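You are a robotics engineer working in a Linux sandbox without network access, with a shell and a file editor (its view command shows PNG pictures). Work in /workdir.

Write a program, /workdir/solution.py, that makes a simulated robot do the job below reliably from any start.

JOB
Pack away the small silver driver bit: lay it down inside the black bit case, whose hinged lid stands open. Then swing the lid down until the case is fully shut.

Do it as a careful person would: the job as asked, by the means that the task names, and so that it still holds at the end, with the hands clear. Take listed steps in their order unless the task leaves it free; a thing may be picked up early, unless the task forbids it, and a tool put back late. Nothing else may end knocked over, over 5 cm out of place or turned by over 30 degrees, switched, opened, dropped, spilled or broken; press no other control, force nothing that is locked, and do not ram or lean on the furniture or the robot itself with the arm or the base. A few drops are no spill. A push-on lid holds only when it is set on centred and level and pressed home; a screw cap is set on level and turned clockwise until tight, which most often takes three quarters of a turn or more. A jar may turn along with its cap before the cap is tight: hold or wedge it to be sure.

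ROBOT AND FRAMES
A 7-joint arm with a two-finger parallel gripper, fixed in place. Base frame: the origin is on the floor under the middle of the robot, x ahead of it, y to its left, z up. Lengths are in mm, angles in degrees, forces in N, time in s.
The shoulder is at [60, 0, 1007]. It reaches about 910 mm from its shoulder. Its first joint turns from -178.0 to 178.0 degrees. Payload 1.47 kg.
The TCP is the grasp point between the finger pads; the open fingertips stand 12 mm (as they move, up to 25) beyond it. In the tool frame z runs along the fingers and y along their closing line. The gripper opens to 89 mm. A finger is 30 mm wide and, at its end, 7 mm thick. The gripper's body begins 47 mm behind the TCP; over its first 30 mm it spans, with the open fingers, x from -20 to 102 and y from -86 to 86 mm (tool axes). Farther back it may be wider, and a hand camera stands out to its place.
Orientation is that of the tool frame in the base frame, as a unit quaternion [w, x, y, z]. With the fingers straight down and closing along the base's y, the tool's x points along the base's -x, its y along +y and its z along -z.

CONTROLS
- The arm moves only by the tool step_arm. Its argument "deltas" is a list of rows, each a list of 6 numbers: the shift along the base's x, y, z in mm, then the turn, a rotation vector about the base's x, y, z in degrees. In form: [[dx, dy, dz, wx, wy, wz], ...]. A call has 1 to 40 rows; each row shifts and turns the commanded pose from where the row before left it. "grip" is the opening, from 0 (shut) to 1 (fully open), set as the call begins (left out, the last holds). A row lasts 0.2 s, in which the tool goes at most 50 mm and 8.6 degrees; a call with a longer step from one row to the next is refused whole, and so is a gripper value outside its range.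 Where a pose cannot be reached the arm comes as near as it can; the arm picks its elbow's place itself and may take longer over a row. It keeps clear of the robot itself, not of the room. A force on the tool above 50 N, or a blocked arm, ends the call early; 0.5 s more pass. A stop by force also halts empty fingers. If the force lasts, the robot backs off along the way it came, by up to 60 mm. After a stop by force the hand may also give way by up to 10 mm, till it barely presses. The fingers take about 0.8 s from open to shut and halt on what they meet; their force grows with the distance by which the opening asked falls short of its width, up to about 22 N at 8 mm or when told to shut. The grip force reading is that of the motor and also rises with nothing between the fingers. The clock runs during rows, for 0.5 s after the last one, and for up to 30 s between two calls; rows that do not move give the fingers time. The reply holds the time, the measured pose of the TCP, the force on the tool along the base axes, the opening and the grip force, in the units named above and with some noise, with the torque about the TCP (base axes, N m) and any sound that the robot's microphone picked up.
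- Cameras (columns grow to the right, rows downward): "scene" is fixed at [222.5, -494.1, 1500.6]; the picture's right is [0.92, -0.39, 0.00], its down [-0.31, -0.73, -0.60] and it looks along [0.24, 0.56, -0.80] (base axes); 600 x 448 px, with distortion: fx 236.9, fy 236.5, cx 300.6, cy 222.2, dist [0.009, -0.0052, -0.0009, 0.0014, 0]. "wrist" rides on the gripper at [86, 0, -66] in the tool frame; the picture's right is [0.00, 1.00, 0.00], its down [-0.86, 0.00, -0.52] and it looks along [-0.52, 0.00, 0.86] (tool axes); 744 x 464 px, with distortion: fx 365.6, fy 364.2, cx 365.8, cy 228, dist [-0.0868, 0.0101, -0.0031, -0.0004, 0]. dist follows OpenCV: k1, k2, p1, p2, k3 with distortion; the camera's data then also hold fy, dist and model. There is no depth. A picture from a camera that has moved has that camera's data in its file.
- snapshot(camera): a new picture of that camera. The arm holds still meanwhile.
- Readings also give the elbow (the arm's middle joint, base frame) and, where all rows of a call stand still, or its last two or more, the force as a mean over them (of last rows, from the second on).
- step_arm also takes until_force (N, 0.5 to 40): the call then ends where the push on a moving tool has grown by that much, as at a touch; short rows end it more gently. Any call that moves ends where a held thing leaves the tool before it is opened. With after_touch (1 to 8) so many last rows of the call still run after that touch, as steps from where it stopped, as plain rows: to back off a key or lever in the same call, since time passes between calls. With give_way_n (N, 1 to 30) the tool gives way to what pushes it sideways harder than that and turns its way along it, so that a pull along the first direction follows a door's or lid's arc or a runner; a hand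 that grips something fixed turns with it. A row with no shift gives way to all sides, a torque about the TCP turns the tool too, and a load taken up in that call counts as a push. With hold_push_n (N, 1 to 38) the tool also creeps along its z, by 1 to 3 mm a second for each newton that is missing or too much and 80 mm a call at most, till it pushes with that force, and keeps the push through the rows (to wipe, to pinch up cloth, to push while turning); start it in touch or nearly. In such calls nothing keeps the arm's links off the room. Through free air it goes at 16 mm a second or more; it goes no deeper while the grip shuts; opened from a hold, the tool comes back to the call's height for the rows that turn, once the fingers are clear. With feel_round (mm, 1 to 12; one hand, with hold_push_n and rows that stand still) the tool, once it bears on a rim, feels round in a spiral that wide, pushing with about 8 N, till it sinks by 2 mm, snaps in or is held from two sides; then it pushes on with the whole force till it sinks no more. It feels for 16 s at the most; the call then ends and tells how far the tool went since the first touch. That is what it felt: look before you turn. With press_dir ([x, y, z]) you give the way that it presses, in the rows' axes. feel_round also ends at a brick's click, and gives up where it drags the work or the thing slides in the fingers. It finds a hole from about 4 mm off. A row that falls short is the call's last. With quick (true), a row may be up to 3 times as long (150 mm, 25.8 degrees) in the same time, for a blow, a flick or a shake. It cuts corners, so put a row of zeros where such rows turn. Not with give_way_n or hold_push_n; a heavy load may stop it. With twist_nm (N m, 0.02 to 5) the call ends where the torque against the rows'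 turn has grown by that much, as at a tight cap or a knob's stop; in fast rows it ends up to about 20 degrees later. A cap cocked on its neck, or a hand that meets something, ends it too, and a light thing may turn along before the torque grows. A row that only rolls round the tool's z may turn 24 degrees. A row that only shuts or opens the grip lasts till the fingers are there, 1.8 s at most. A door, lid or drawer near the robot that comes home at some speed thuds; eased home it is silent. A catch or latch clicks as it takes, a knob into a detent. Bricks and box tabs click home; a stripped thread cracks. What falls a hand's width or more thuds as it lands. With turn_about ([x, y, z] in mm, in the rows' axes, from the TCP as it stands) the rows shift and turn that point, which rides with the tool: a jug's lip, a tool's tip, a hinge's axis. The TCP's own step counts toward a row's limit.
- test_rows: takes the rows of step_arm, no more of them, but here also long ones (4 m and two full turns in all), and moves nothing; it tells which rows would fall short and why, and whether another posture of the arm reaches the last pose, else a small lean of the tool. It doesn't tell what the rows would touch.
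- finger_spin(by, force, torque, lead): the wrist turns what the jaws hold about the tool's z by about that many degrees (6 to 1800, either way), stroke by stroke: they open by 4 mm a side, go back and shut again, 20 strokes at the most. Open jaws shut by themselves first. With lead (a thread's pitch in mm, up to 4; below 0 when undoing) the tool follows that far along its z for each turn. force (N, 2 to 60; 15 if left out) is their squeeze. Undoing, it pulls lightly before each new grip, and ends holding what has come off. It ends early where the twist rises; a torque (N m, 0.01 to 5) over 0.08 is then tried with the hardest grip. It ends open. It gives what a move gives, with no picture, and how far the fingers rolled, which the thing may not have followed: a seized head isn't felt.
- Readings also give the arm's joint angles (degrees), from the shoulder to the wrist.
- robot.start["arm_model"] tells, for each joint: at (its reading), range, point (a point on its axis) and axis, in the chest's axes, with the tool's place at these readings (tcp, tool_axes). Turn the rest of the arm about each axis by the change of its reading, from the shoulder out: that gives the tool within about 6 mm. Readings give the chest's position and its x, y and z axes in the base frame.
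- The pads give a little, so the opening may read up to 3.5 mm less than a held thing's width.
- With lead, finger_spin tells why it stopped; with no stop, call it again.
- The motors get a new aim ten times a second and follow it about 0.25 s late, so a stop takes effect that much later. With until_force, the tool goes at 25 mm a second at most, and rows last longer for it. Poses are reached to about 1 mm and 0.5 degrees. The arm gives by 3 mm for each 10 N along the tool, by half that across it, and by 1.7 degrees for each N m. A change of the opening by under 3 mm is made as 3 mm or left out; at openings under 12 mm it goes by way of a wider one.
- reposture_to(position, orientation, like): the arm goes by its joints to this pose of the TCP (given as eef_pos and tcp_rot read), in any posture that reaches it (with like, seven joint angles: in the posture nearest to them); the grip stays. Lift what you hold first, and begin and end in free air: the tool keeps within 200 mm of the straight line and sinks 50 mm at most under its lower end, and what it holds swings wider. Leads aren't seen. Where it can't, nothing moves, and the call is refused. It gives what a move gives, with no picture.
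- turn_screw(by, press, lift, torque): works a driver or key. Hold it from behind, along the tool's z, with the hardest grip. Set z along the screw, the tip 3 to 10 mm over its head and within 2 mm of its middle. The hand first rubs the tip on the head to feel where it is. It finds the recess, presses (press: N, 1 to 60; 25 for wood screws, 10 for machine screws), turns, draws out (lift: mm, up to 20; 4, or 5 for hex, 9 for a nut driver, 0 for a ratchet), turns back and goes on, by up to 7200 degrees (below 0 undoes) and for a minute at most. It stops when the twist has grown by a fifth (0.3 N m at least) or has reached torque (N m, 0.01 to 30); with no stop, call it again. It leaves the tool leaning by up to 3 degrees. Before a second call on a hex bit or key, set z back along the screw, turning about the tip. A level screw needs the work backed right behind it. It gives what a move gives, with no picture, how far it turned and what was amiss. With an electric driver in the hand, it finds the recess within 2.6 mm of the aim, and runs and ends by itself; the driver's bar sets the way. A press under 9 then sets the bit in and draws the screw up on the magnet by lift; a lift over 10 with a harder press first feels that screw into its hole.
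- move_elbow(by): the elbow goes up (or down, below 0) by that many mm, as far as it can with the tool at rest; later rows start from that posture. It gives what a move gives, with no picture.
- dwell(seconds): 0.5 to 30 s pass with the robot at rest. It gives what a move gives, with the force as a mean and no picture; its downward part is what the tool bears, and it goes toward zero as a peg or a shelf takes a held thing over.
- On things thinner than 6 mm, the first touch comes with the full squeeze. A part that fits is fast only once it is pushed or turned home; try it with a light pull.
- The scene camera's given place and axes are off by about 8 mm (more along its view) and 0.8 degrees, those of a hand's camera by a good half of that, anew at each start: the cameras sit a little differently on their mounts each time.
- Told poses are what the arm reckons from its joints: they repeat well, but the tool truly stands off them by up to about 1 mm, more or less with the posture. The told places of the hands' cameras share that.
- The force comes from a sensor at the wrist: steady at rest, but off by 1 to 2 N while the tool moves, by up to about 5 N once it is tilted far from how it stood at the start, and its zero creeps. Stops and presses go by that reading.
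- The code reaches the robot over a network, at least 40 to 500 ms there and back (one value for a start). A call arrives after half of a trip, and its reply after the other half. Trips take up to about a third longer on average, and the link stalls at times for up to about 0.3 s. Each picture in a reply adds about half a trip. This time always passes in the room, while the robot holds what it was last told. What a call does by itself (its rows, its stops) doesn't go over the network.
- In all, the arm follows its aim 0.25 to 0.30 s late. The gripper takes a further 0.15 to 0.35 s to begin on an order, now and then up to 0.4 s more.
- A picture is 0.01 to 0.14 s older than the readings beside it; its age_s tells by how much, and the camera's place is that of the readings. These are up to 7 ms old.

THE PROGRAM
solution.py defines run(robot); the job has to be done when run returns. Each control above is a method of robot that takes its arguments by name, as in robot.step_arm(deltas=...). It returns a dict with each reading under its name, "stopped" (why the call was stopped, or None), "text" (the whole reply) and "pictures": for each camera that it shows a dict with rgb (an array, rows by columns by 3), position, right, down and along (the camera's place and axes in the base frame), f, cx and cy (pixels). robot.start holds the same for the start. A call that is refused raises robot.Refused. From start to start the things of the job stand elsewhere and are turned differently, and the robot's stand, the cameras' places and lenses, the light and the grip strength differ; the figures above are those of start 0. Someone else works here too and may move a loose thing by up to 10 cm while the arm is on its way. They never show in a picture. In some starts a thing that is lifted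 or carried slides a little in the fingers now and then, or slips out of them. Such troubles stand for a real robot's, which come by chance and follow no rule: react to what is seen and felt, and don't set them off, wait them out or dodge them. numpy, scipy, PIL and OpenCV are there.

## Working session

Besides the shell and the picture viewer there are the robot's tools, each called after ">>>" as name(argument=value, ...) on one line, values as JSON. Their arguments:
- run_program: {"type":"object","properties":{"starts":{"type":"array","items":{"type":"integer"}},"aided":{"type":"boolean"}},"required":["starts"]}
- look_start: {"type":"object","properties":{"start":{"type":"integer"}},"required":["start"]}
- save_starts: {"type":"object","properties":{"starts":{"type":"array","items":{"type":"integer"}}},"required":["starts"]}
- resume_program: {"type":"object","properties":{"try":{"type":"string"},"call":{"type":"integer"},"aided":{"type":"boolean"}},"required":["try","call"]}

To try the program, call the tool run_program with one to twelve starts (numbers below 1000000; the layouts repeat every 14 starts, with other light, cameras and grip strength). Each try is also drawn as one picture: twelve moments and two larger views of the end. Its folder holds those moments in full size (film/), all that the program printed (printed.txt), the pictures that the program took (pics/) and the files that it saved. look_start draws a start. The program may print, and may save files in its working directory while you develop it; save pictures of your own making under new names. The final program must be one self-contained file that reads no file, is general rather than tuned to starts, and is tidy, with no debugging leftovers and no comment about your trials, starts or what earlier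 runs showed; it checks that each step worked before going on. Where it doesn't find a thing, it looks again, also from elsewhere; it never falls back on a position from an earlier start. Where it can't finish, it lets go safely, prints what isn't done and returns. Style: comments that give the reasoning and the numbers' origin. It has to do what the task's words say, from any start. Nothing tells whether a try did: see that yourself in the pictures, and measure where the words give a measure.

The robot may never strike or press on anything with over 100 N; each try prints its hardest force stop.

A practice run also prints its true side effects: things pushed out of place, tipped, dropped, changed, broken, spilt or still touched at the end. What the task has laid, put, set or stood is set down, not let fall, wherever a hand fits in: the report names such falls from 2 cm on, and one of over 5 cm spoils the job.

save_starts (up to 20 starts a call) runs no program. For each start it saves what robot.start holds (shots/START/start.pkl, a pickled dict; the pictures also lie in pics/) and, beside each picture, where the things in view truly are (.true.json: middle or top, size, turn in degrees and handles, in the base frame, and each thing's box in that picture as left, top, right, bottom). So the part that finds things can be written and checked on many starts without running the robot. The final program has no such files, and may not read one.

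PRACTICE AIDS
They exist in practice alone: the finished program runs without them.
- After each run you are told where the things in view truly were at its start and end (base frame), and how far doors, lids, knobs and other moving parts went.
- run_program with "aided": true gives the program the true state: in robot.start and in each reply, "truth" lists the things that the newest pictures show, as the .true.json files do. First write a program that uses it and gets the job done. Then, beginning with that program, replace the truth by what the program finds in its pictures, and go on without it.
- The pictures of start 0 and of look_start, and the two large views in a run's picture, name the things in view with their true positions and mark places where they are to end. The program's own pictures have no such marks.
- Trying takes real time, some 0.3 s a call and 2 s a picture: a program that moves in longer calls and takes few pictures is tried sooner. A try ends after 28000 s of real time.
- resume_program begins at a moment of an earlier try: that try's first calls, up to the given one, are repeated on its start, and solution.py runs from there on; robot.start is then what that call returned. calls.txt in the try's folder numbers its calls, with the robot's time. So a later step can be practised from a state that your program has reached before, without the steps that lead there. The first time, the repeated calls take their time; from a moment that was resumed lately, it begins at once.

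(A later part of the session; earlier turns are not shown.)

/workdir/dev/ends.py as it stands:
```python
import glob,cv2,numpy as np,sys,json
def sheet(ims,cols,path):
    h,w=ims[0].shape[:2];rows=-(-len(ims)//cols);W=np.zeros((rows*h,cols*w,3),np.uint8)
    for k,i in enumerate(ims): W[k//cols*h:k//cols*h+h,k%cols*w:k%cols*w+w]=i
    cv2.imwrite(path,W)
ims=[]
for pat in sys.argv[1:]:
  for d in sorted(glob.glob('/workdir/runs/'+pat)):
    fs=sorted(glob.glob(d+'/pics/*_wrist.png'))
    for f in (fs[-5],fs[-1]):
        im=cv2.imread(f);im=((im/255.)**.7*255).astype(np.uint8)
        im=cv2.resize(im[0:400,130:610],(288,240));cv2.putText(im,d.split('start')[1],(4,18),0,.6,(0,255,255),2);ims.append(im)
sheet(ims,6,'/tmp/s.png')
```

>>> run_program(starts=[477750,612039,376070,455297,368386,225139,550416,887901,450388,280947,932648,18463])

```text
start 477750: the program ran to its end; ended at 171 s after 60 calls; force stops 0; side effects: none; picture: runs/030_start477750/film.png
truly, at the start (base frame, mm): driver bit middle [582.0, -453.0, 918.0], turned 85.0 degrees; bit case top [490.0, -371.0, 919.0], turned 37.0 degrees; bit case lid middle [456.0, -326.0, 1016.0], turned to 90.1 degrees (shut 0.0, open 105.0); spray trigger middle [167.0, -625.0, 1155.0], turned to -0.0 degrees (shut 0.0, open 20.0); spray bottle middle [140.0, -652.0, 1062.0], turned -135.0 degrees; battery pack middle [290.0, -561.0, 990.0], turned -140.0 degrees; pack five release button middle [331.0, -527.0, 982.0], slid to -0.0 (shut 0.0, open 4.0)
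truly, at the end (base frame, mm): bit case lid middle [491.0, -372.0, 972.0], turned to -0.0 degrees (shut 0.0, open 105.0); pack five release button middle [331.0, -527.0, 982.0], slid to -0.0 (shut 0.0, open 4.0); spray trigger middle [167.0, -625.0, 1155.0], turned to -0.0 degrees (shut 0.0, open 20.0); battery pack middle [290.0, -561.0, 990.0], turned -140.0 degrees; pack four release button middle [321.0, -522.0, 948.0], slid to -0.0 (shut 0.0, open 4.0); bit case middle [491.0, -371.0, 940.0], turned 37.0 degrees; battery pack middle [286.0, -562.0, 940.0], turned -131.0 degrees; battery charger middle [492.0, -554.0, 944.0], turned -135.0 degrees
truly, parts that move: bit case lid turns from 0 (shut) to 105 (open) degrees: 90.1 at the start, -0 to 90.4 on the way, -0 at the end; spray trigger turns from 0 (shut) to 20 (open) degrees: -0 at the start, -0 to -0 on the way, -0 at the end; pack five release button slides from 0 (shut) to 4 (open) mm: -0 at the start, -0 to -0 on the way, -0 at the end; pack four release button slides from 0 (shut) to 4 (open) mm: -0 at the start, -0 to -0 on the way, -0 at the end; router bit turns from 0 (shut) to 360 (open) degrees: 0 at the start, 0 to 0 on the way, 0 at the end; pack one release button slides from 0 (shut) to 4 (open) mm: -0 at the start, -0 to -0 on the way, -0 at the end; router switch slides from 0 (shut) to 12 (open) mm: 0 at the start, 0 to 0 on the way, 0 at the end
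The bit lies in the case and the lid is shut.

start 612039: the program ran to its end; ended at 149 s after 60 calls; force stops 0; side effects: none; picture: runs/030_start612039/film.png
truly, at the start (base frame, mm): driver bit middle [423.0, -462.0, 918.0], turned -7.0 degrees; bit case top [517.0, -375.0, 919.0], turned -23.0 degrees; bit case lid middle [539.0, -323.0, 1016.0], turned to 90.1 degrees (shut 0.0, open 105.0); spray trigger middle [238.0, -625.0, 1155.0], turned to -0.0 degrees (shut 0.0, open 20.0)
truly, at the end (base frame, mm): bit case lid middle [517.0, -376.0, 972.0], turned to -0.0 degrees (shut 0.0, open 105.0); pack five release button middle [402.0, -527.0, 982.0], slid to -0.0 (shut 0.0, open 4.0); battery pack middle [361.0, -561.0, 990.0], turned -140.0 degrees; pack four release button middle [392.0, -522.0, 948.0], slid to -0.0 (shut 0.0, open 4.0); bit case middle [517.0, -375.0, 940.0], turned -23.0 degrees; battery pack middle [357.0, -562.0, 940.0], turned -131.0 degrees; spray bottle middle [211.0, -652.0, 1062.0], turned -135.0 degrees; battery charger middle [563.0, -554.0, 944.0], turned -135.0 degrees
truly, parts that move: bit case lid turns from 0 (shut) to 105 (open) degrees: 90.1 at the start, -0 to 90.1 on the way, -0 at the end; spray trigger turns from 0 (shut) to 20 (open) degrees: -0 at the start, -0 to -0 on the way, -0 at the end; pack four release button slides from 0 (shut) to 4 (open) mm: -0 at the start, -0 to -0 on the way, -0 at the end; pack five release button slides from 0 (shut) to 4 (open) mm: -0 at the start, -0 to -0 on the way, -0 at the end; router switch slides from 0 (shut) to 12 (open) mm: 0 at the start, 0 to 0 on the way, 0 at the end; pack one release button slides from 0 (shut)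 to 4 (open) mm: -0 at the start, -0 to -0 on the way, -0 at the end; router bit turns from 0 (shut) to 360 (open) degrees: 0 at the start, 0 to 0 on the way, 0 at the end
The bit lies in the case and the lid is shut.

start 376070: the program ran to its end; ended at 165 s after 61 calls; force stops 0; side effects: none; picture: runs/030_start376070/film.png
truly, at the start (base frame, mm): driver bit middle [330.0, -483.0, 918.0], turned 98.0 degrees; bit case top [530.0, -361.0, 919.0], turned -40.0 degrees; bit case lid middle [567.0, -317.0, 1016.0], turned to 90.1 degrees (shut 0.0, open 105.0); pack five release button middle [366.0, -562.0, 982.0], slid to -0.0 (shut 0.0, open 4.0); spray trigger middle [203.0, -660.0, 1155.0], turned to -0.0 degrees (shut 0.0, open 20.0); bit case middle [530.0, -361.0, 940.0], turned -40.0 degrees; battery pack middle [326.0, -596.0, 990.0], turned -140.0 degrees; pack four release button middle [357.0, -558.0, 948.0], slid to -0.0 (shut 0.0, open 4.0)
truly, at the end (base frame, mm): bit case lid middle [530.0, -361.0, 972.0], turned to -0.0 degrees (shut 0.0, open 105.0); pack five release button middle [366.0, -562.0, 982.0], slid to -0.0 (shut 0.0, open 4.0); bit case middle [531.0, -361.0, 940.0], turned -40.0 degrees; spray trigger middle [203.0, -660.0, 1155.0], turned to -0.0 degrees (shut 0.0, open 20.0); battery pack middle [326.0, -596.0, 990.0], turned -140.0 degrees; pack four release button middle [357.0, -558.0, 948.0], slid to -0.0 (shut 0.0, open 4.0); battery pack middle [322.0, -598.0, 940.0], turned -131.0 degrees; battery charger middle [527.0, -590.0, 944.0], turned -135.0 degrees
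truly, parts that move: bit case lid turns from 0 (shut) to 105 (open) degrees: 90.1 at the start, -0 to 90.1 on the way, -0 at the end; pack five release button slides from 0 (shut) to 4 (open) mm: -0 at the start, -0 to -0 on the way, -0 at the end; spray trigger turns from 0 (shut) to 20 (open) degrees: -0 at the start, -0 to -0 on the way, -0 at the end; pack four release button slides from 0 (shut) to 4 (open) mm: -0 at the start, -0 to -0 on the way, -0 at the end; router switch slides from 0 (shut) to 12 (open) mm: 0 at the start, 0 to 0 on the way, 0 at the end; fixings box latch turns from 0 (shut) to 100 (open) degrees: 0 at the start, 0 to 0 on the way, 0 at the end
The bit lies in the case and the lid is shut.

start 455297: the program ran to its end; ended at 168 s after 61 calls; force stops 0; side effects: none; picture: runs/030_start455297/film.png
truly, at the start (base frame, mm): driver bit middle [361.0, -375.0, 918.0], turned 103.0 degrees; bit case top [513.0, -309.0, 919.0], turned -77.0 degrees; bit case lid middle [568.0, -296.0, 1016.0], turned to 90.1 degrees (shut 0.0, open 105.0); bit case middle [513.0, -309.0, 940.0], turned -77.0 degrees; timber wedge middle [705.0, -200.0, 944.0], turned -131.0 degrees
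truly, at the end (base frame, mm): bit case lid middle [512.0, -309.0, 972.0], turned to -0.0 degrees (shut 0.0, open 105.0); pack five release button middle [366.0, -492.0, 982.0], slid to -0.0 (shut 0.0, open 4.0); battery pack middle [326.0, -526.0, 990.0], turned -140.0 degrees; bit case middle [513.0, -309.0, 940.0], turned -77.0 degrees; pack four release button middle [357.0, -487.0, 948.0], slid to -0.0 (shut 0.0, open 4.0); battery pack middle [322.0, -527.0, 940.0], turned -131.0 degrees; battery charger middle [527.0, -519.0, 944.0], turned -135.0 degrees
truly, parts that move: bit case lid turns from 0 (shut) to 105 (open) degrees: 90.1 at the start, -0 to 90.2 on the way, -0 at the end; pack five release button slides from 0 (shut) to 4 (open) mm: -0 at the start, -0 to -0 on the way, -0 at the end; pack four release button slides from 0 (shut) to 4 (open) mm: -0 at the start, -0 to -0 on the way, -0 at the end; spray trigger turns from 0 (shut) to 20 (open) degrees: -0 at the start, -0 to -0 on the way, -0 at the end; router switch slides from 0 (shut) to 12 (open) mm: 0 at the start, 0 to 0 on the way, 0 at the end; fixings box latch turns from 0 (shut) to 100 (open) degrees: 0 at the start, 0 to 0 on the way, 0 at the end
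The bit lies in the case and the lid is shut.

start 368386: the program ran to its end; ended at 179 s after 60 calls; force stops 0; side effects: none; picture: runs/030_start368386/film.png
truly, at the start (base frame, mm): driver bit middle [481.0, -526.0, 918.0], turned 34.0 degrees; bit case top [521.0, -337.0, 919.0], turned -135.0 degrees; bit case lid middle [561.0, -378.0, 1016.0], turned to 90.1 degrees (shut 0.0, open 105.0)
truly, at the end (base frame, mm): bit case lid middle [521.0, -337.0, 972.0], turned to -0.0 degrees (shut 0.0, open 105.0); pack five release button middle [402.0, -527.0, 982.0], slid to -0.0 (shut 0.0, open 4.0); battery pack middle [361.0, -561.0, 990.0], turned -140.0 degrees; bit case middle [521.0, -337.0, 940.0], turned -135.0 degrees; pack four release button middle [392.0, -522.0, 948.0], slid to -0.0 (shut 0.0, open 4.0); battery pack middle [357.0, -562.0, 940.0], turned -131.0 degrees; battery charger middle [563.0, -555.0, 944.0], turned -135.0 degrees
truly, parts that move: bit case lid turns from 0 (shut) to 105 (open) degrees: 90.1 at the start, -0 to 90.1 on the way, -0 at the end; pack five release button slides from 0 (shut) to 4 (open) mm: -0 at the start, -0 to -0 on the way, -0 at the end; pack four release button slides from 0 (shut) to 4 (open) mm: -0 at the start, -0 to -0 on the way, -0 at the end; spray trigger turns from 0 (shut) to 20 (open) degrees: -0 at the start, -0 to -0 on the way, -0 at the end; router switch slides from 0 (shut) to 12 (open) mm: 0 at the start, 0 to 0 on the way, 0 at the end
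The bit lies in the case and the lid is shut.

start 225139: the program ran to its end; ended at 164 s after 60 calls; force stops 0; side effects: none; picture: runs/030_start225139/film.png
truly, at the start (base frame, mm): driver bit middle [468.0, -451.0, 918.0], turned 156.0 degrees; bit case top [523.0, -293.0, 919.0], turned -69.0 degrees; bit case lid middle [575.0, -273.0, 1016.0], turned to 90.1 degrees (shut 0.0, open 105.0)
truly, at the end (base frame, mm): bit case top [523.0, -294.0, 919.0], turned -69.0 degrees; bit case lid middle [522.0, -294.0, 972.0], turned to -0.0 degrees (shut 0.0, open 105.0); pack five release button middle [366.0, -492.0, 982.0], slid to -0.0 (shut 0.0, open 4.0); spray trigger middle [203.0, -589.0, 1155.0], turned to -0.0 degrees (shut 0.0, open 20.0); bit case middle [523.0, -294.0, 940.0], turned -69.0 degrees; battery pack middle [326.0, -526.0, 990.0], turned -140.0 degrees; pack four release button middle [357.0, -487.0, 948.0], slid to -0.0 (shut 0.0, open 4.0); battery pack middle [322.0, -527.0, 940.0], turned -131.0 degrees; battery charger middle [527.0, -519.0, 944.0], turned -135.0 degrees
truly, parts that move: bit case lid turns from 0 (shut) to 105 (open) degrees: 90.1 at the start, -0 to 90.1 on the way, -0 at the end; pack five release button slides from 0 (shut) to 4 (open) mm: -0 at the start, -0 to -0 on the way, -0 at the end; pack four release button slides from 0 (shut) to 4 (open) mm: -0 at the start, -0 to -0 on the way, -0 at the end; spray trigger turns from 0 (shut) to 20 (open) degrees: -0 at the start, -0 to -0 on the way, -0 at the end; fixings box latch turns from 0 (shut) to 100 (open) degrees: 0 at the start, 0 to 0 on the way, 0 at the end
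The bit lies in the case and the lid is shut.

start 550416: the program ran to its end; ended at 176 s after 60 calls; force stops 0; side effects: none; picture: runs/030_start550416/film.png
truly, at the start (base frame, mm): driver bit middle [403.0, -397.0, 918.0], turned 44.0 degrees; bit case top [563.0, -314.0, 919.0], turned -121.0 degrees; bit case lid middle [611.0, -343.0, 1016.0], turned to 90.0 degrees (shut 0.0, open 105.0); bit case middle [563.0, -314.0, 940.0], turned -121.0 degrees
truly, at the end (base frame, mm): bit case lid middle [562.0, -314.0, 972.0], turned to -0.0 degrees (shut 0.0, open 105.0); spray trigger middle [274.0, -589.0, 1155.0], turned to -0.0 degrees (shut 0.0, open 20.0); pack five release button middle [437.0, -492.0, 982.0], slid to -0.0 (shut 0.0, open 4.0); battery pack middle [396.0, -526.0, 990.0], turned -140.0 degrees; pack four release button middle [427.0, -487.0, 948.0], slid to -0.0 (shut 0.0, open 4.0); bit case middle [563.0, -314.0, 940.0], turned -121.0 degrees; battery pack middle [392.0, -527.0, 940.0], turned -131.0 degrees; battery charger middle [598.0, -519.0, 944.0], turned -135.0 degrees; spray bottle middle [246.0, -617.0, 1062.0], turned -135.0 degrees
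truly, parts that move: bit case lid turns from 0 (shut) to 105 (open) degrees: 90 at the start, -0 to 90 on the way, -0 at the end; pack four release button slides from 0 (shut) to 4 (open) mm: -0 at the start, -0 to -0 on the way, -0 at the end; pack five release button slides from 0 (shut) to 4 (open) mm: -0 at the start, -0 to -0 on the way, -0 at the end; spray trigger turns from 0 (shut) to 20 (open) degrees: -0 at the start, -0 to -0 on the way, -0 at the end; router bit turns from 0 (shut) to 360 (open) degrees: 0 at the start, 0 to 0 on the way, 0 at the end; router switch slides from 0 (shut) to 12 (open) mm: 0 at the start, 0 to 0 on the way, 0 at the end; pack one release button slides from 0 (shut) to 4 (open) mm: -0 at the start, -0 to -0 on the way, -0 at the end
The bit lies in the case and the lid is shut.

start 887901: the program ran to its end; ended at 162 s after 60 calls; force stops 0; side effects: none; picture: runs/030_start887901/film.png
truly, at the start (base frame, mm): driver bit middle [434.0, -377.0, 918.0], turned -133.0 degrees; bit case top [603.0, -384.0, 919.0], turned 131.0 degrees; bit case lid middle [561.0, -421.0, 1016.0], turned to 90.1 degrees (shut 0.0, open 105.0); pack five release button middle [366.0, -492.0, 982.0], slid to -0.0 (shut 0.0, open 4.0); battery pack middle [326.0, -526.0, 990.0], turned -140.0 degrees; pack four release button middle [357.0, -487.0, 948.0], slid to -0.0 (shut 0.0, open 4.0)
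truly, at the end (base frame, mm): bit case lid middle [604.0, -383.0, 972.0], turned to -0.0 degrees (shut 0.0, open 105.0); pack five release button middle [366.0, -492.0, 982.0], slid to -0.0 (shut 0.0, open 4.0); battery pack middle [326.0, -526.0, 990.0], turned -140.0 degrees; pack four release button middle [357.0, -487.0, 948.0], slid to -0.0 (shut 0.0, open 4.0); battery pack middle [322.0, -527.0, 940.0], turned -131.0 degrees; bit case middle [603.0, -384.0, 940.0], turned 131.0 degrees; battery charger middle [527.0, -519.0, 944.0], turned -135.0 degrees
truly, parts that move: bit case lid turns from 0 (shut) to 105 (open) degrees: 90.1 at the start, -0 to 90.1 on the way, -0 at the end; pack five release button slides from 0 (shut) to 4 (open) mm: -0 at the start, -0 to -0 on the way, -0 at the end; pack four release button slides from 0 (shut) to 4 (open) mm: -0 at the start, -0 to -0 on the way, -0 at the end; spray trigger turns from 0 (shut) to 20 (open) degrees: -0 at the start, -0 to -0 on the way, -0 at the end; pack one release button slides from 0 (shut) to 4 (open) mm: -0 at the start, -0 to -0 on the way, -0 at the end; router bit turns from 0 (shut) to 360 (open) degrees: 0 at the start, 0 to 0 on the way, 0 at the end; router switch slides from 0 (shut) to 12 (open) mm: 0 at the start, 0 to 0 on the way, 0 at the end
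The bit lies in the case and the lid is shut.

start 450388: the program ran to its end; ended at 164 s after 61 calls; force stops 0; side effects: none; picture: runs/030_start450388/film.png
truly, at the start (base frame, mm): driver bit middle [621.0, -190.0, 918.0], turned -165.0 degrees; bit case top [671.0, 40.0, 919.0], turned 91.0 degrees; bit case lid middle [614.0, 38.0, 1016.0], turned to 90.1 degrees (shut 0.0, open 105.0)
truly, at the end (base frame, mm): bit case lid middle [672.0, 40.0, 972.0], turned to -0.0 degrees (shut 0.0, open 105.0); spray trigger middle [660.0, -323.0, 1155.0], turned to -0.0 degrees (shut 0.0, open 20.0); pack five release button middle [707.0, -139.0, 982.0], slid to -0.0 (shut 0.0, open 4.0); battery pack middle [702.0, -192.0, 990.0], turned -95.0 degrees; pack four release button middle [696.0, -142.0, 948.0], slid to -0.0 (shut 0.0, open 4.0); bit case middle [672.0, 40.0, 940.0], turned 92.0 degrees; battery pack middle [700.0, -195.0, 940.0], turned -86.0 degrees; spray bottle middle [660.0, -362.0, 1062.0], turned -90.0 degrees
truly, parts that move: bit case lid turns from 0 (shut) to 105 (open) degrees: 90.1 at the start, -0 to 90.3 on the way, -0 at the end; pack five release button slides from 0 (shut) to 4 (open) mm: -0 at the start, -0 to -0 on the way, -0 at the end; spray trigger turns from 0 (shut) to 20 (open) degrees: -0 at the start, -0 to -0 on the way, -0 at the end; pack four release button slides from 0 (shut) to 4 (open) mm: -0 at the start, -0 to -0 on the way, -0 at the end; pack one release button slides from 0 (shut) to 4 (open) mm: -0 at the start, -0 to -0 on the way, -0 at the end
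The bit lies in the case and the lid is shut.

start 280947: the program ran to its end; ended at 166 s after 60 calls; force stops 0; side effects: none; picture: runs/030_start280947/film.png
truly, at the start (base frame, mm): driver bit middle [407.0, -512.0, 918.0], turned -78.0 degrees; bit case top [492.0, -385.0, 919.0], turned -121.0 degrees; bit case lid middle [540.0, -414.0, 1016.0], turned to 90.0 degrees (shut 0.0, open 105.0)
truly, at the end (base frame, mm): bit case lid middle [492.0, -385.0, 972.0], turned to -0.0 degrees (shut 0.0, open 105.0); spray trigger middle [203.0, -660.0, 1155.0], turned to -0.0 degrees (shut 0.0, open 20.0); pack five release button middle [366.0, -562.0, 982.0], slid to -0.0 (shut 0.0, open 4.0); battery pack middle [326.0, -596.0, 990.0], turned -140.0 degrees; bit case middle [492.0, -385.0, 940.0], turned -121.0 degrees; pack four release button middle [356.0, -558.0, 948.0], slid to -0.0 (shut 0.0, open 4.0); battery pack middle [322.0, -598.0, 940.0], turned -131.0 degrees; battery charger middle [527.0, -590.0, 944.0], turned -135.0 degrees
truly, parts that move: bit case lid turns from 0 (shut) to 105 (open) degrees: 90 at the start, -0 to 90 on the way, -0 at the end; pack five release button slides from 0 (shut) to 4 (open) mm: -0 at the start, -0 to -0 on the way, -0 at the end; spray trigger turns from 0 (shut) to 20 (open) degrees: -0 at the start, -0 to -0 on the way, -0 at the end; pack four release button slides from 0 (shut) to 4 (open) mm: -0 at the start, -0 to -0 on the way, -0 at the end
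The bit lies in the case and the lid is shut.

start 932648: the program ran to its end; ended at 172 s after 60 calls; force stops 0; side effects: none; picture: runs/030_start932648/film.png
truly, at the start (base frame, mm): driver bit middle [453.0, -427.0, 918.0], turned 105.0 degrees; bit case top [584.0, -371.0, 919.0], turned 134.0 degrees; bit case lid middle [543.0, -410.0, 1016.0], turned to 90.1 degrees (shut 0.0, open 105.0)
truly, at the end (base frame, mm): bit case lid middle [585.0, -370.0, 972.0], turned to -0.0 degrees (shut 0.0, open 105.0); pack five release button middle [402.0, -527.0, 982.0], slid to -0.0 (shut 0.0, open 4.0); spray trigger middle [238.0, -625.0, 1155.0], turned to -0.0 degrees (shut 0.0, open 20.0); battery pack middle [361.0, -561.0, 990.0], turned -140.0 degrees; pack four release button middle [392.0, -522.0, 948.0], slid to -0.0 (shut 0.0, open 4.0); bit case middle [584.0, -371.0, 940.0], turned 134.0 degrees; battery pack middle [357.0, -562.0, 940.0], turned -131.0 degrees; battery charger middle [563.0, -555.0, 944.0], turned -135.0 degrees
truly, parts that move: bit case lid turns from 0 (shut) to 105 (open) degrees: 90.1 at the start, -0 to 90.1 on the way, -0 at the end; pack five release button slides from 0 (shut) to 4 (open) mm: -0 at the start, -0 to -0 on the way, -0 at the end; pack four release button slides from 0 (shut) to 4 (open) mm: -0 at the start, -0 to -0 on the way, -0 at the end; spray trigger turns from 0 (shut) to 20 (open) degrees: -0 at the start, -0 to -0 on the way, -0 at the end; router switch slides from 0 (shut) to 12 (open) mm: 0 at the start, 0 to 0 on the way, 0 at the end
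The bit lies in the case and the lid is shut.

start 18463: the program ran to its end; ended at 200 s after 80 calls; force stops 0; side effects: none; picture: runs/030_start18463/film.png
truly, at the start (base frame, mm): driver bit middle [456.0, -520.0, 918.0], turned -114.0 degrees; bit case top [482.0, -372.0, 919.0], turned 48.0 degrees; bit case lid middle [440.0, -334.0, 1016.0], turned to 90.1 degrees (shut 0.0, open 105.0)
truly, at the end (base frame, mm): bit case lid middle [483.0, -372.0, 972.0], turned to -0.0 degrees (shut 0.0, open 105.0); pack five release button middle [402.0, -527.0, 982.0], slid to -0.0 (shut 0.0, open 4.0); battery pack middle [361.0, -561.0, 990.0], turned -140.0 degrees; bit case middle [483.0, -372.0, 940.0], turned 48.0 degrees; pack four release button middle [392.0, -522.0, 948.0], slid to -0.0 (shut 0.0, open 4.0); battery pack middle [357.0, -562.0, 940.0], turned -131.0 degrees; spray bottle middle [211.0, -652.0, 1062.0], turned -135.0 degrees; battery charger middle [563.0, -554.0, 944.0], turned -135.0 degrees
truly, parts that move: bit case lid turns from 0 (shut) to 105 (open) degrees: 90.1 at the start, -0 to 90.1 on the way, -0 at the end; pack five release button slides from 0 (shut) to 4 (open) mm: -0 at the start, -0 to -0 on the way, -0 at the end; pack four release button slides from 0 (shut) to 4 (open) mm: -0 at the start, -0 to -0 on the way, -0 at the end; spray trigger turns from 0 (shut) to 20 (open) degrees: -0 at the start, -0 to -0 on the way, -0 at the end
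Setback: the case isn't as it was.
The bit lies in the case and the lid is shut.
```

```bash
cd /workdir; sort -k3 -n /tmp/mem.log | head -3; tail -1 /tmp/mem.log; python dev/ends.py '030_*'; cp /tmp/s.png /tmp/s30.png; cat runs/030_start18463/calls.txt | cut -c1-150 | sed -n 20,82p; ls runs/030_start18463/pics | tr '\n' ' '
```

```text
08:57:44 MemAvailable: 1168048 kB oom_kill 1
08:57:46 MemAvailable: 1168504 kB oom_kill 1
08:57:42 MemAvailable: 1171800 kB oom_kill 1
08:59:31 MemAvailable: 3720552 kB oom_kill 1
20 32.4 s snapshot
21 34.4 s reposture_to
22 34.6 s snapshot
23 36.1 s reposture_to
24 36.3 s snapshot
25 37.8 s reposture_to
26 38.0 s snapshot
27 61.9 s reposture_to
28 64.4 s step_arm
29 74.5 s step_arm
30 74.7 s snapshot
31 81.9 s step_arm
32 82.1 s snapshot
33 83.9 s step_arm
34 85.9 s step_arm
35 87.0 s step_arm
36 89.3 s step_arm
37 93.6 s step_arm
38 93.8 s snapshot
39 100.6 s step_arm
40 100.8 s snapshot
41 104.0 s step_arm
42 105.9 s step_arm
43 108.0 s step_arm
44 113.1 s step_arm
45 113.3 s snapshot
46 117.6 s step_arm
47 117.8 s snapshot
48 123.2 s step_arm
49 124.5 s reposture_to
50 126.6 s step_arm
51 133.6 s step_arm
52 133.8 s snapshot
53 136.7 s step_arm
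54 139.5 s step_arm
55 141.1 s reposture_to
56 141.3 s snapshot
57 143.3 s reposture_to
58 143.5 s snapshot
59 145.0 s reposture_to
60 145.2 s snapshot
61 146.6 s reposture_to
62 146.8 s snapshot
63 148.8 s reposture_to
64 149.0 s snapshot
65 150.5 s reposture_to
66 150.7 s snapshot
67 152.4 s reposture_to
68 152.6 s snapshot
69 166.8 s reposture_to
70 169.5 s step_arm
71 176.6 s step_arm
72 176.8 s snapshot
73 186.3 s step_arm
74 188.2 s step_arm
75 192.5 s step_arm
76 195.2 s step_arm
77 197.4 s reposture_to
78 197.6 s snapshot
79 199.4 s reposture_to
80 199.6 s snapshot
000_scene.json 000_scene.png 000_wrist.json 000_wrist.png 005_wrist.json 005_wrist.png 007_wrist.json 007_wrist.png 009_wrist.json 009_wrist.png 012_wrist.json 012_wrist.png 014_wrist.json 014_wrist.png 017_wrist.json 017_wrist.png 019_wrist.json 019_wrist.png 021_wrist.json 021_wrist.png 024_wrist.json 024_wrist.png 026_wrist.json 026_wrist.png 028_wrist.json 028_wrist.png 031_wrist.json 031_wrist.png 037_wrist.json 037_wrist.png 040_wrist.json 040_wrist.png 048_wrist.json 048_wrist.png 051_wrist.json 051_wrist.png 057_wrist.json 057_wrist.png 060_wrist.json 060_wrist.png 067_wrist.json 067_wrist.png 072_wrist.json 072_wrist.png 074_wrist.json 074_wrist.png 076_wrist.json 076_wrist.png 078_wrist.json 078_wrist.png 081_wrist.json 081_wrist.png 083_wrist.json 083_wrist.png 085_wrist.json 085_wrist.png 091_wrist.json 091_wrist.png 099_wrist.json 099_wrist.png 101_wrist.json 101_wrist.png 
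```

View /tmp/s30.png

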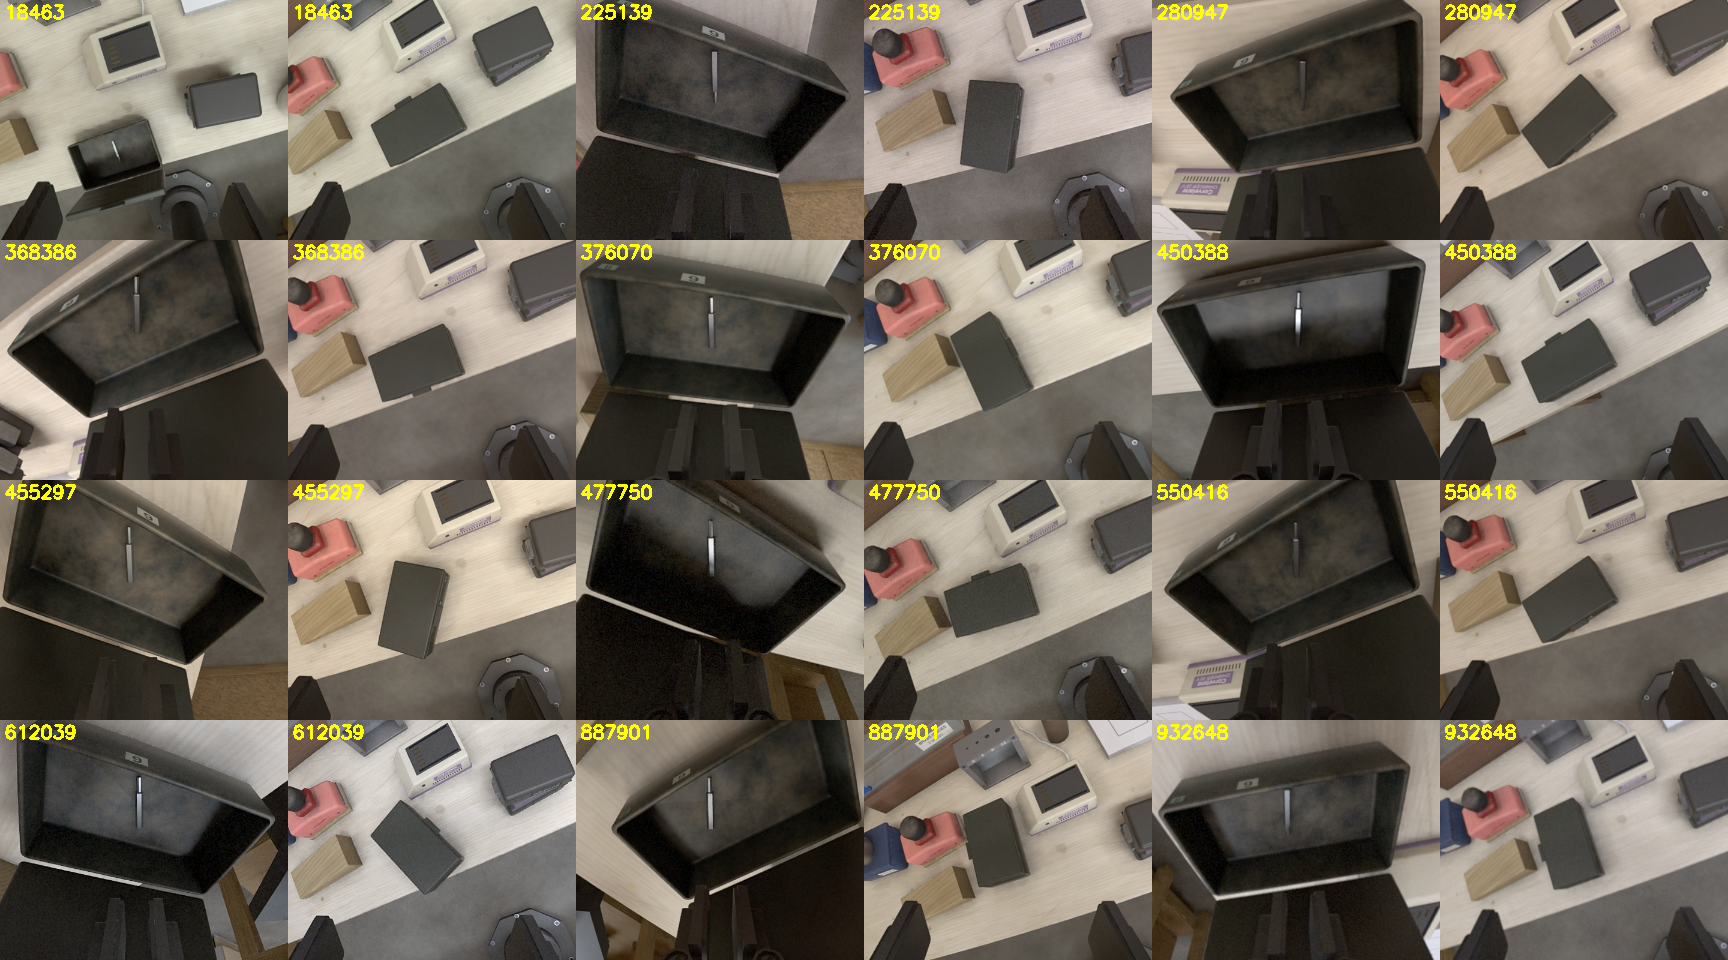

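```bash
cd /workdir; python - <<'E'
import cv2,numpy as np
a=[cv2.imread(f'runs/030_start18463/pics/{n}_wrist.png') for n in ('067','091')]
cv2.imwrite('/tmp/a.png',np.hstack(a))
E
cat dev/replay.py
```

```text
"""Replays a try's pictures through the program up to the end of planning; reports memory and results."""
import sys,glob,json,pickle,time,resource,functools
src=open(sys.argv[1]).read();d=sys.argv[2];k=d.split('start')[1]
def rss():
    return int(s['VmRSS'].split()[0])//1024,int(s['VmHWM'].split()[0])//1024
def reset():
exec(compile(src,'solution','exec'));print('imports',rss())
class Done(Exception): pass
class Fake:
    class Refused(Exception): pass
    def __init__(s):
        s.start=pickle.load(open('/workdir/shots/%s/start.pkl'%k,'rb'));s.state={a:s.start[a] for a in('eef_pos','tcp_rot','grip_width','joint angles')};s.state.update(stopped=None,text='')
        s.files=sorted(glob.glob(d+'/pics/*_wrist.png'))[1:]
    def step_arm(s,deltas,**kw):
        s.state=dict(s.state,eef_pos=np.add(s.state['eef_pos'],np.sum(deltas,0)[:3]));return s.state
    def reposture_to(s,position,orientation,like):
        s.state=dict(s.state,eef_pos=position,tcp_rot=orientation);s.state['joint angles']=like;return s.state
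    def snapshot(s,camera):
        f=s.files.pop(0);p=json.load(open(f[:-3]+'json'));p['rgb']=cv2.imread(f)[...,::-1].copy();return {'pictures':{'wrist':p}}
PEAK={};TIME={}
def wrap(name):
    f=globals()[name]
    def g(*a,**kw):
        reset();t=time.process_time();r=f(*a,**kw);now,top=rss()
        PEAK[name]=max(PEAK.get(name,(0,0)),(top,now));TIME[name]=TIME.get(name,0)+time.process_time()-t;return r
    globals()[name]=g
for n in 'calibrate bench_height even_out find_cases best_bit measure_heights height_map plan_grasps plan_place plan_carry plan_push'.split(): wrap(n)
_R=Room.__init__
def R(self,*a): reset();_R(self,*a);PEAK['Room']=rss()[::-1];TIME['Room']=0
Room.__init__=R
job=Job(Fake());job.survey()
g=plan_grasps(job.kinematics,job.room,job.bit,[]);p=plan_place(job.kinematics,job.room,g[0]);z=plan_carry(job.kinematics,job.room,g[0],g[0].pose,p);q=plan_push(job.kinematics,job.room)
np.set_printoptions(precision=2,suppress=True)
print(' '.join('%s %d/%d %.1fs;'%(n,*PEAK[n],TIME[n]) for n in PEAK))
print('PEAK',max(v[0] for v in PEAK.values()),'mount',job.arm.mount,'bench',job.bench)
c=job.room.case;print('case',c.foot,'%.2f %.2f %.3f'%(c.yaw,c.lid,c.fit),'bit',job.bit.centre,'%.2f %.3f'%(job.bit.yaw,job.bit.score),'relief %.1f'%job.room.relief.sum())
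print('grasp',g[0].pose,'%.2f'%g[0].cost,'place',p,'carry',z,'push',q[0])
```

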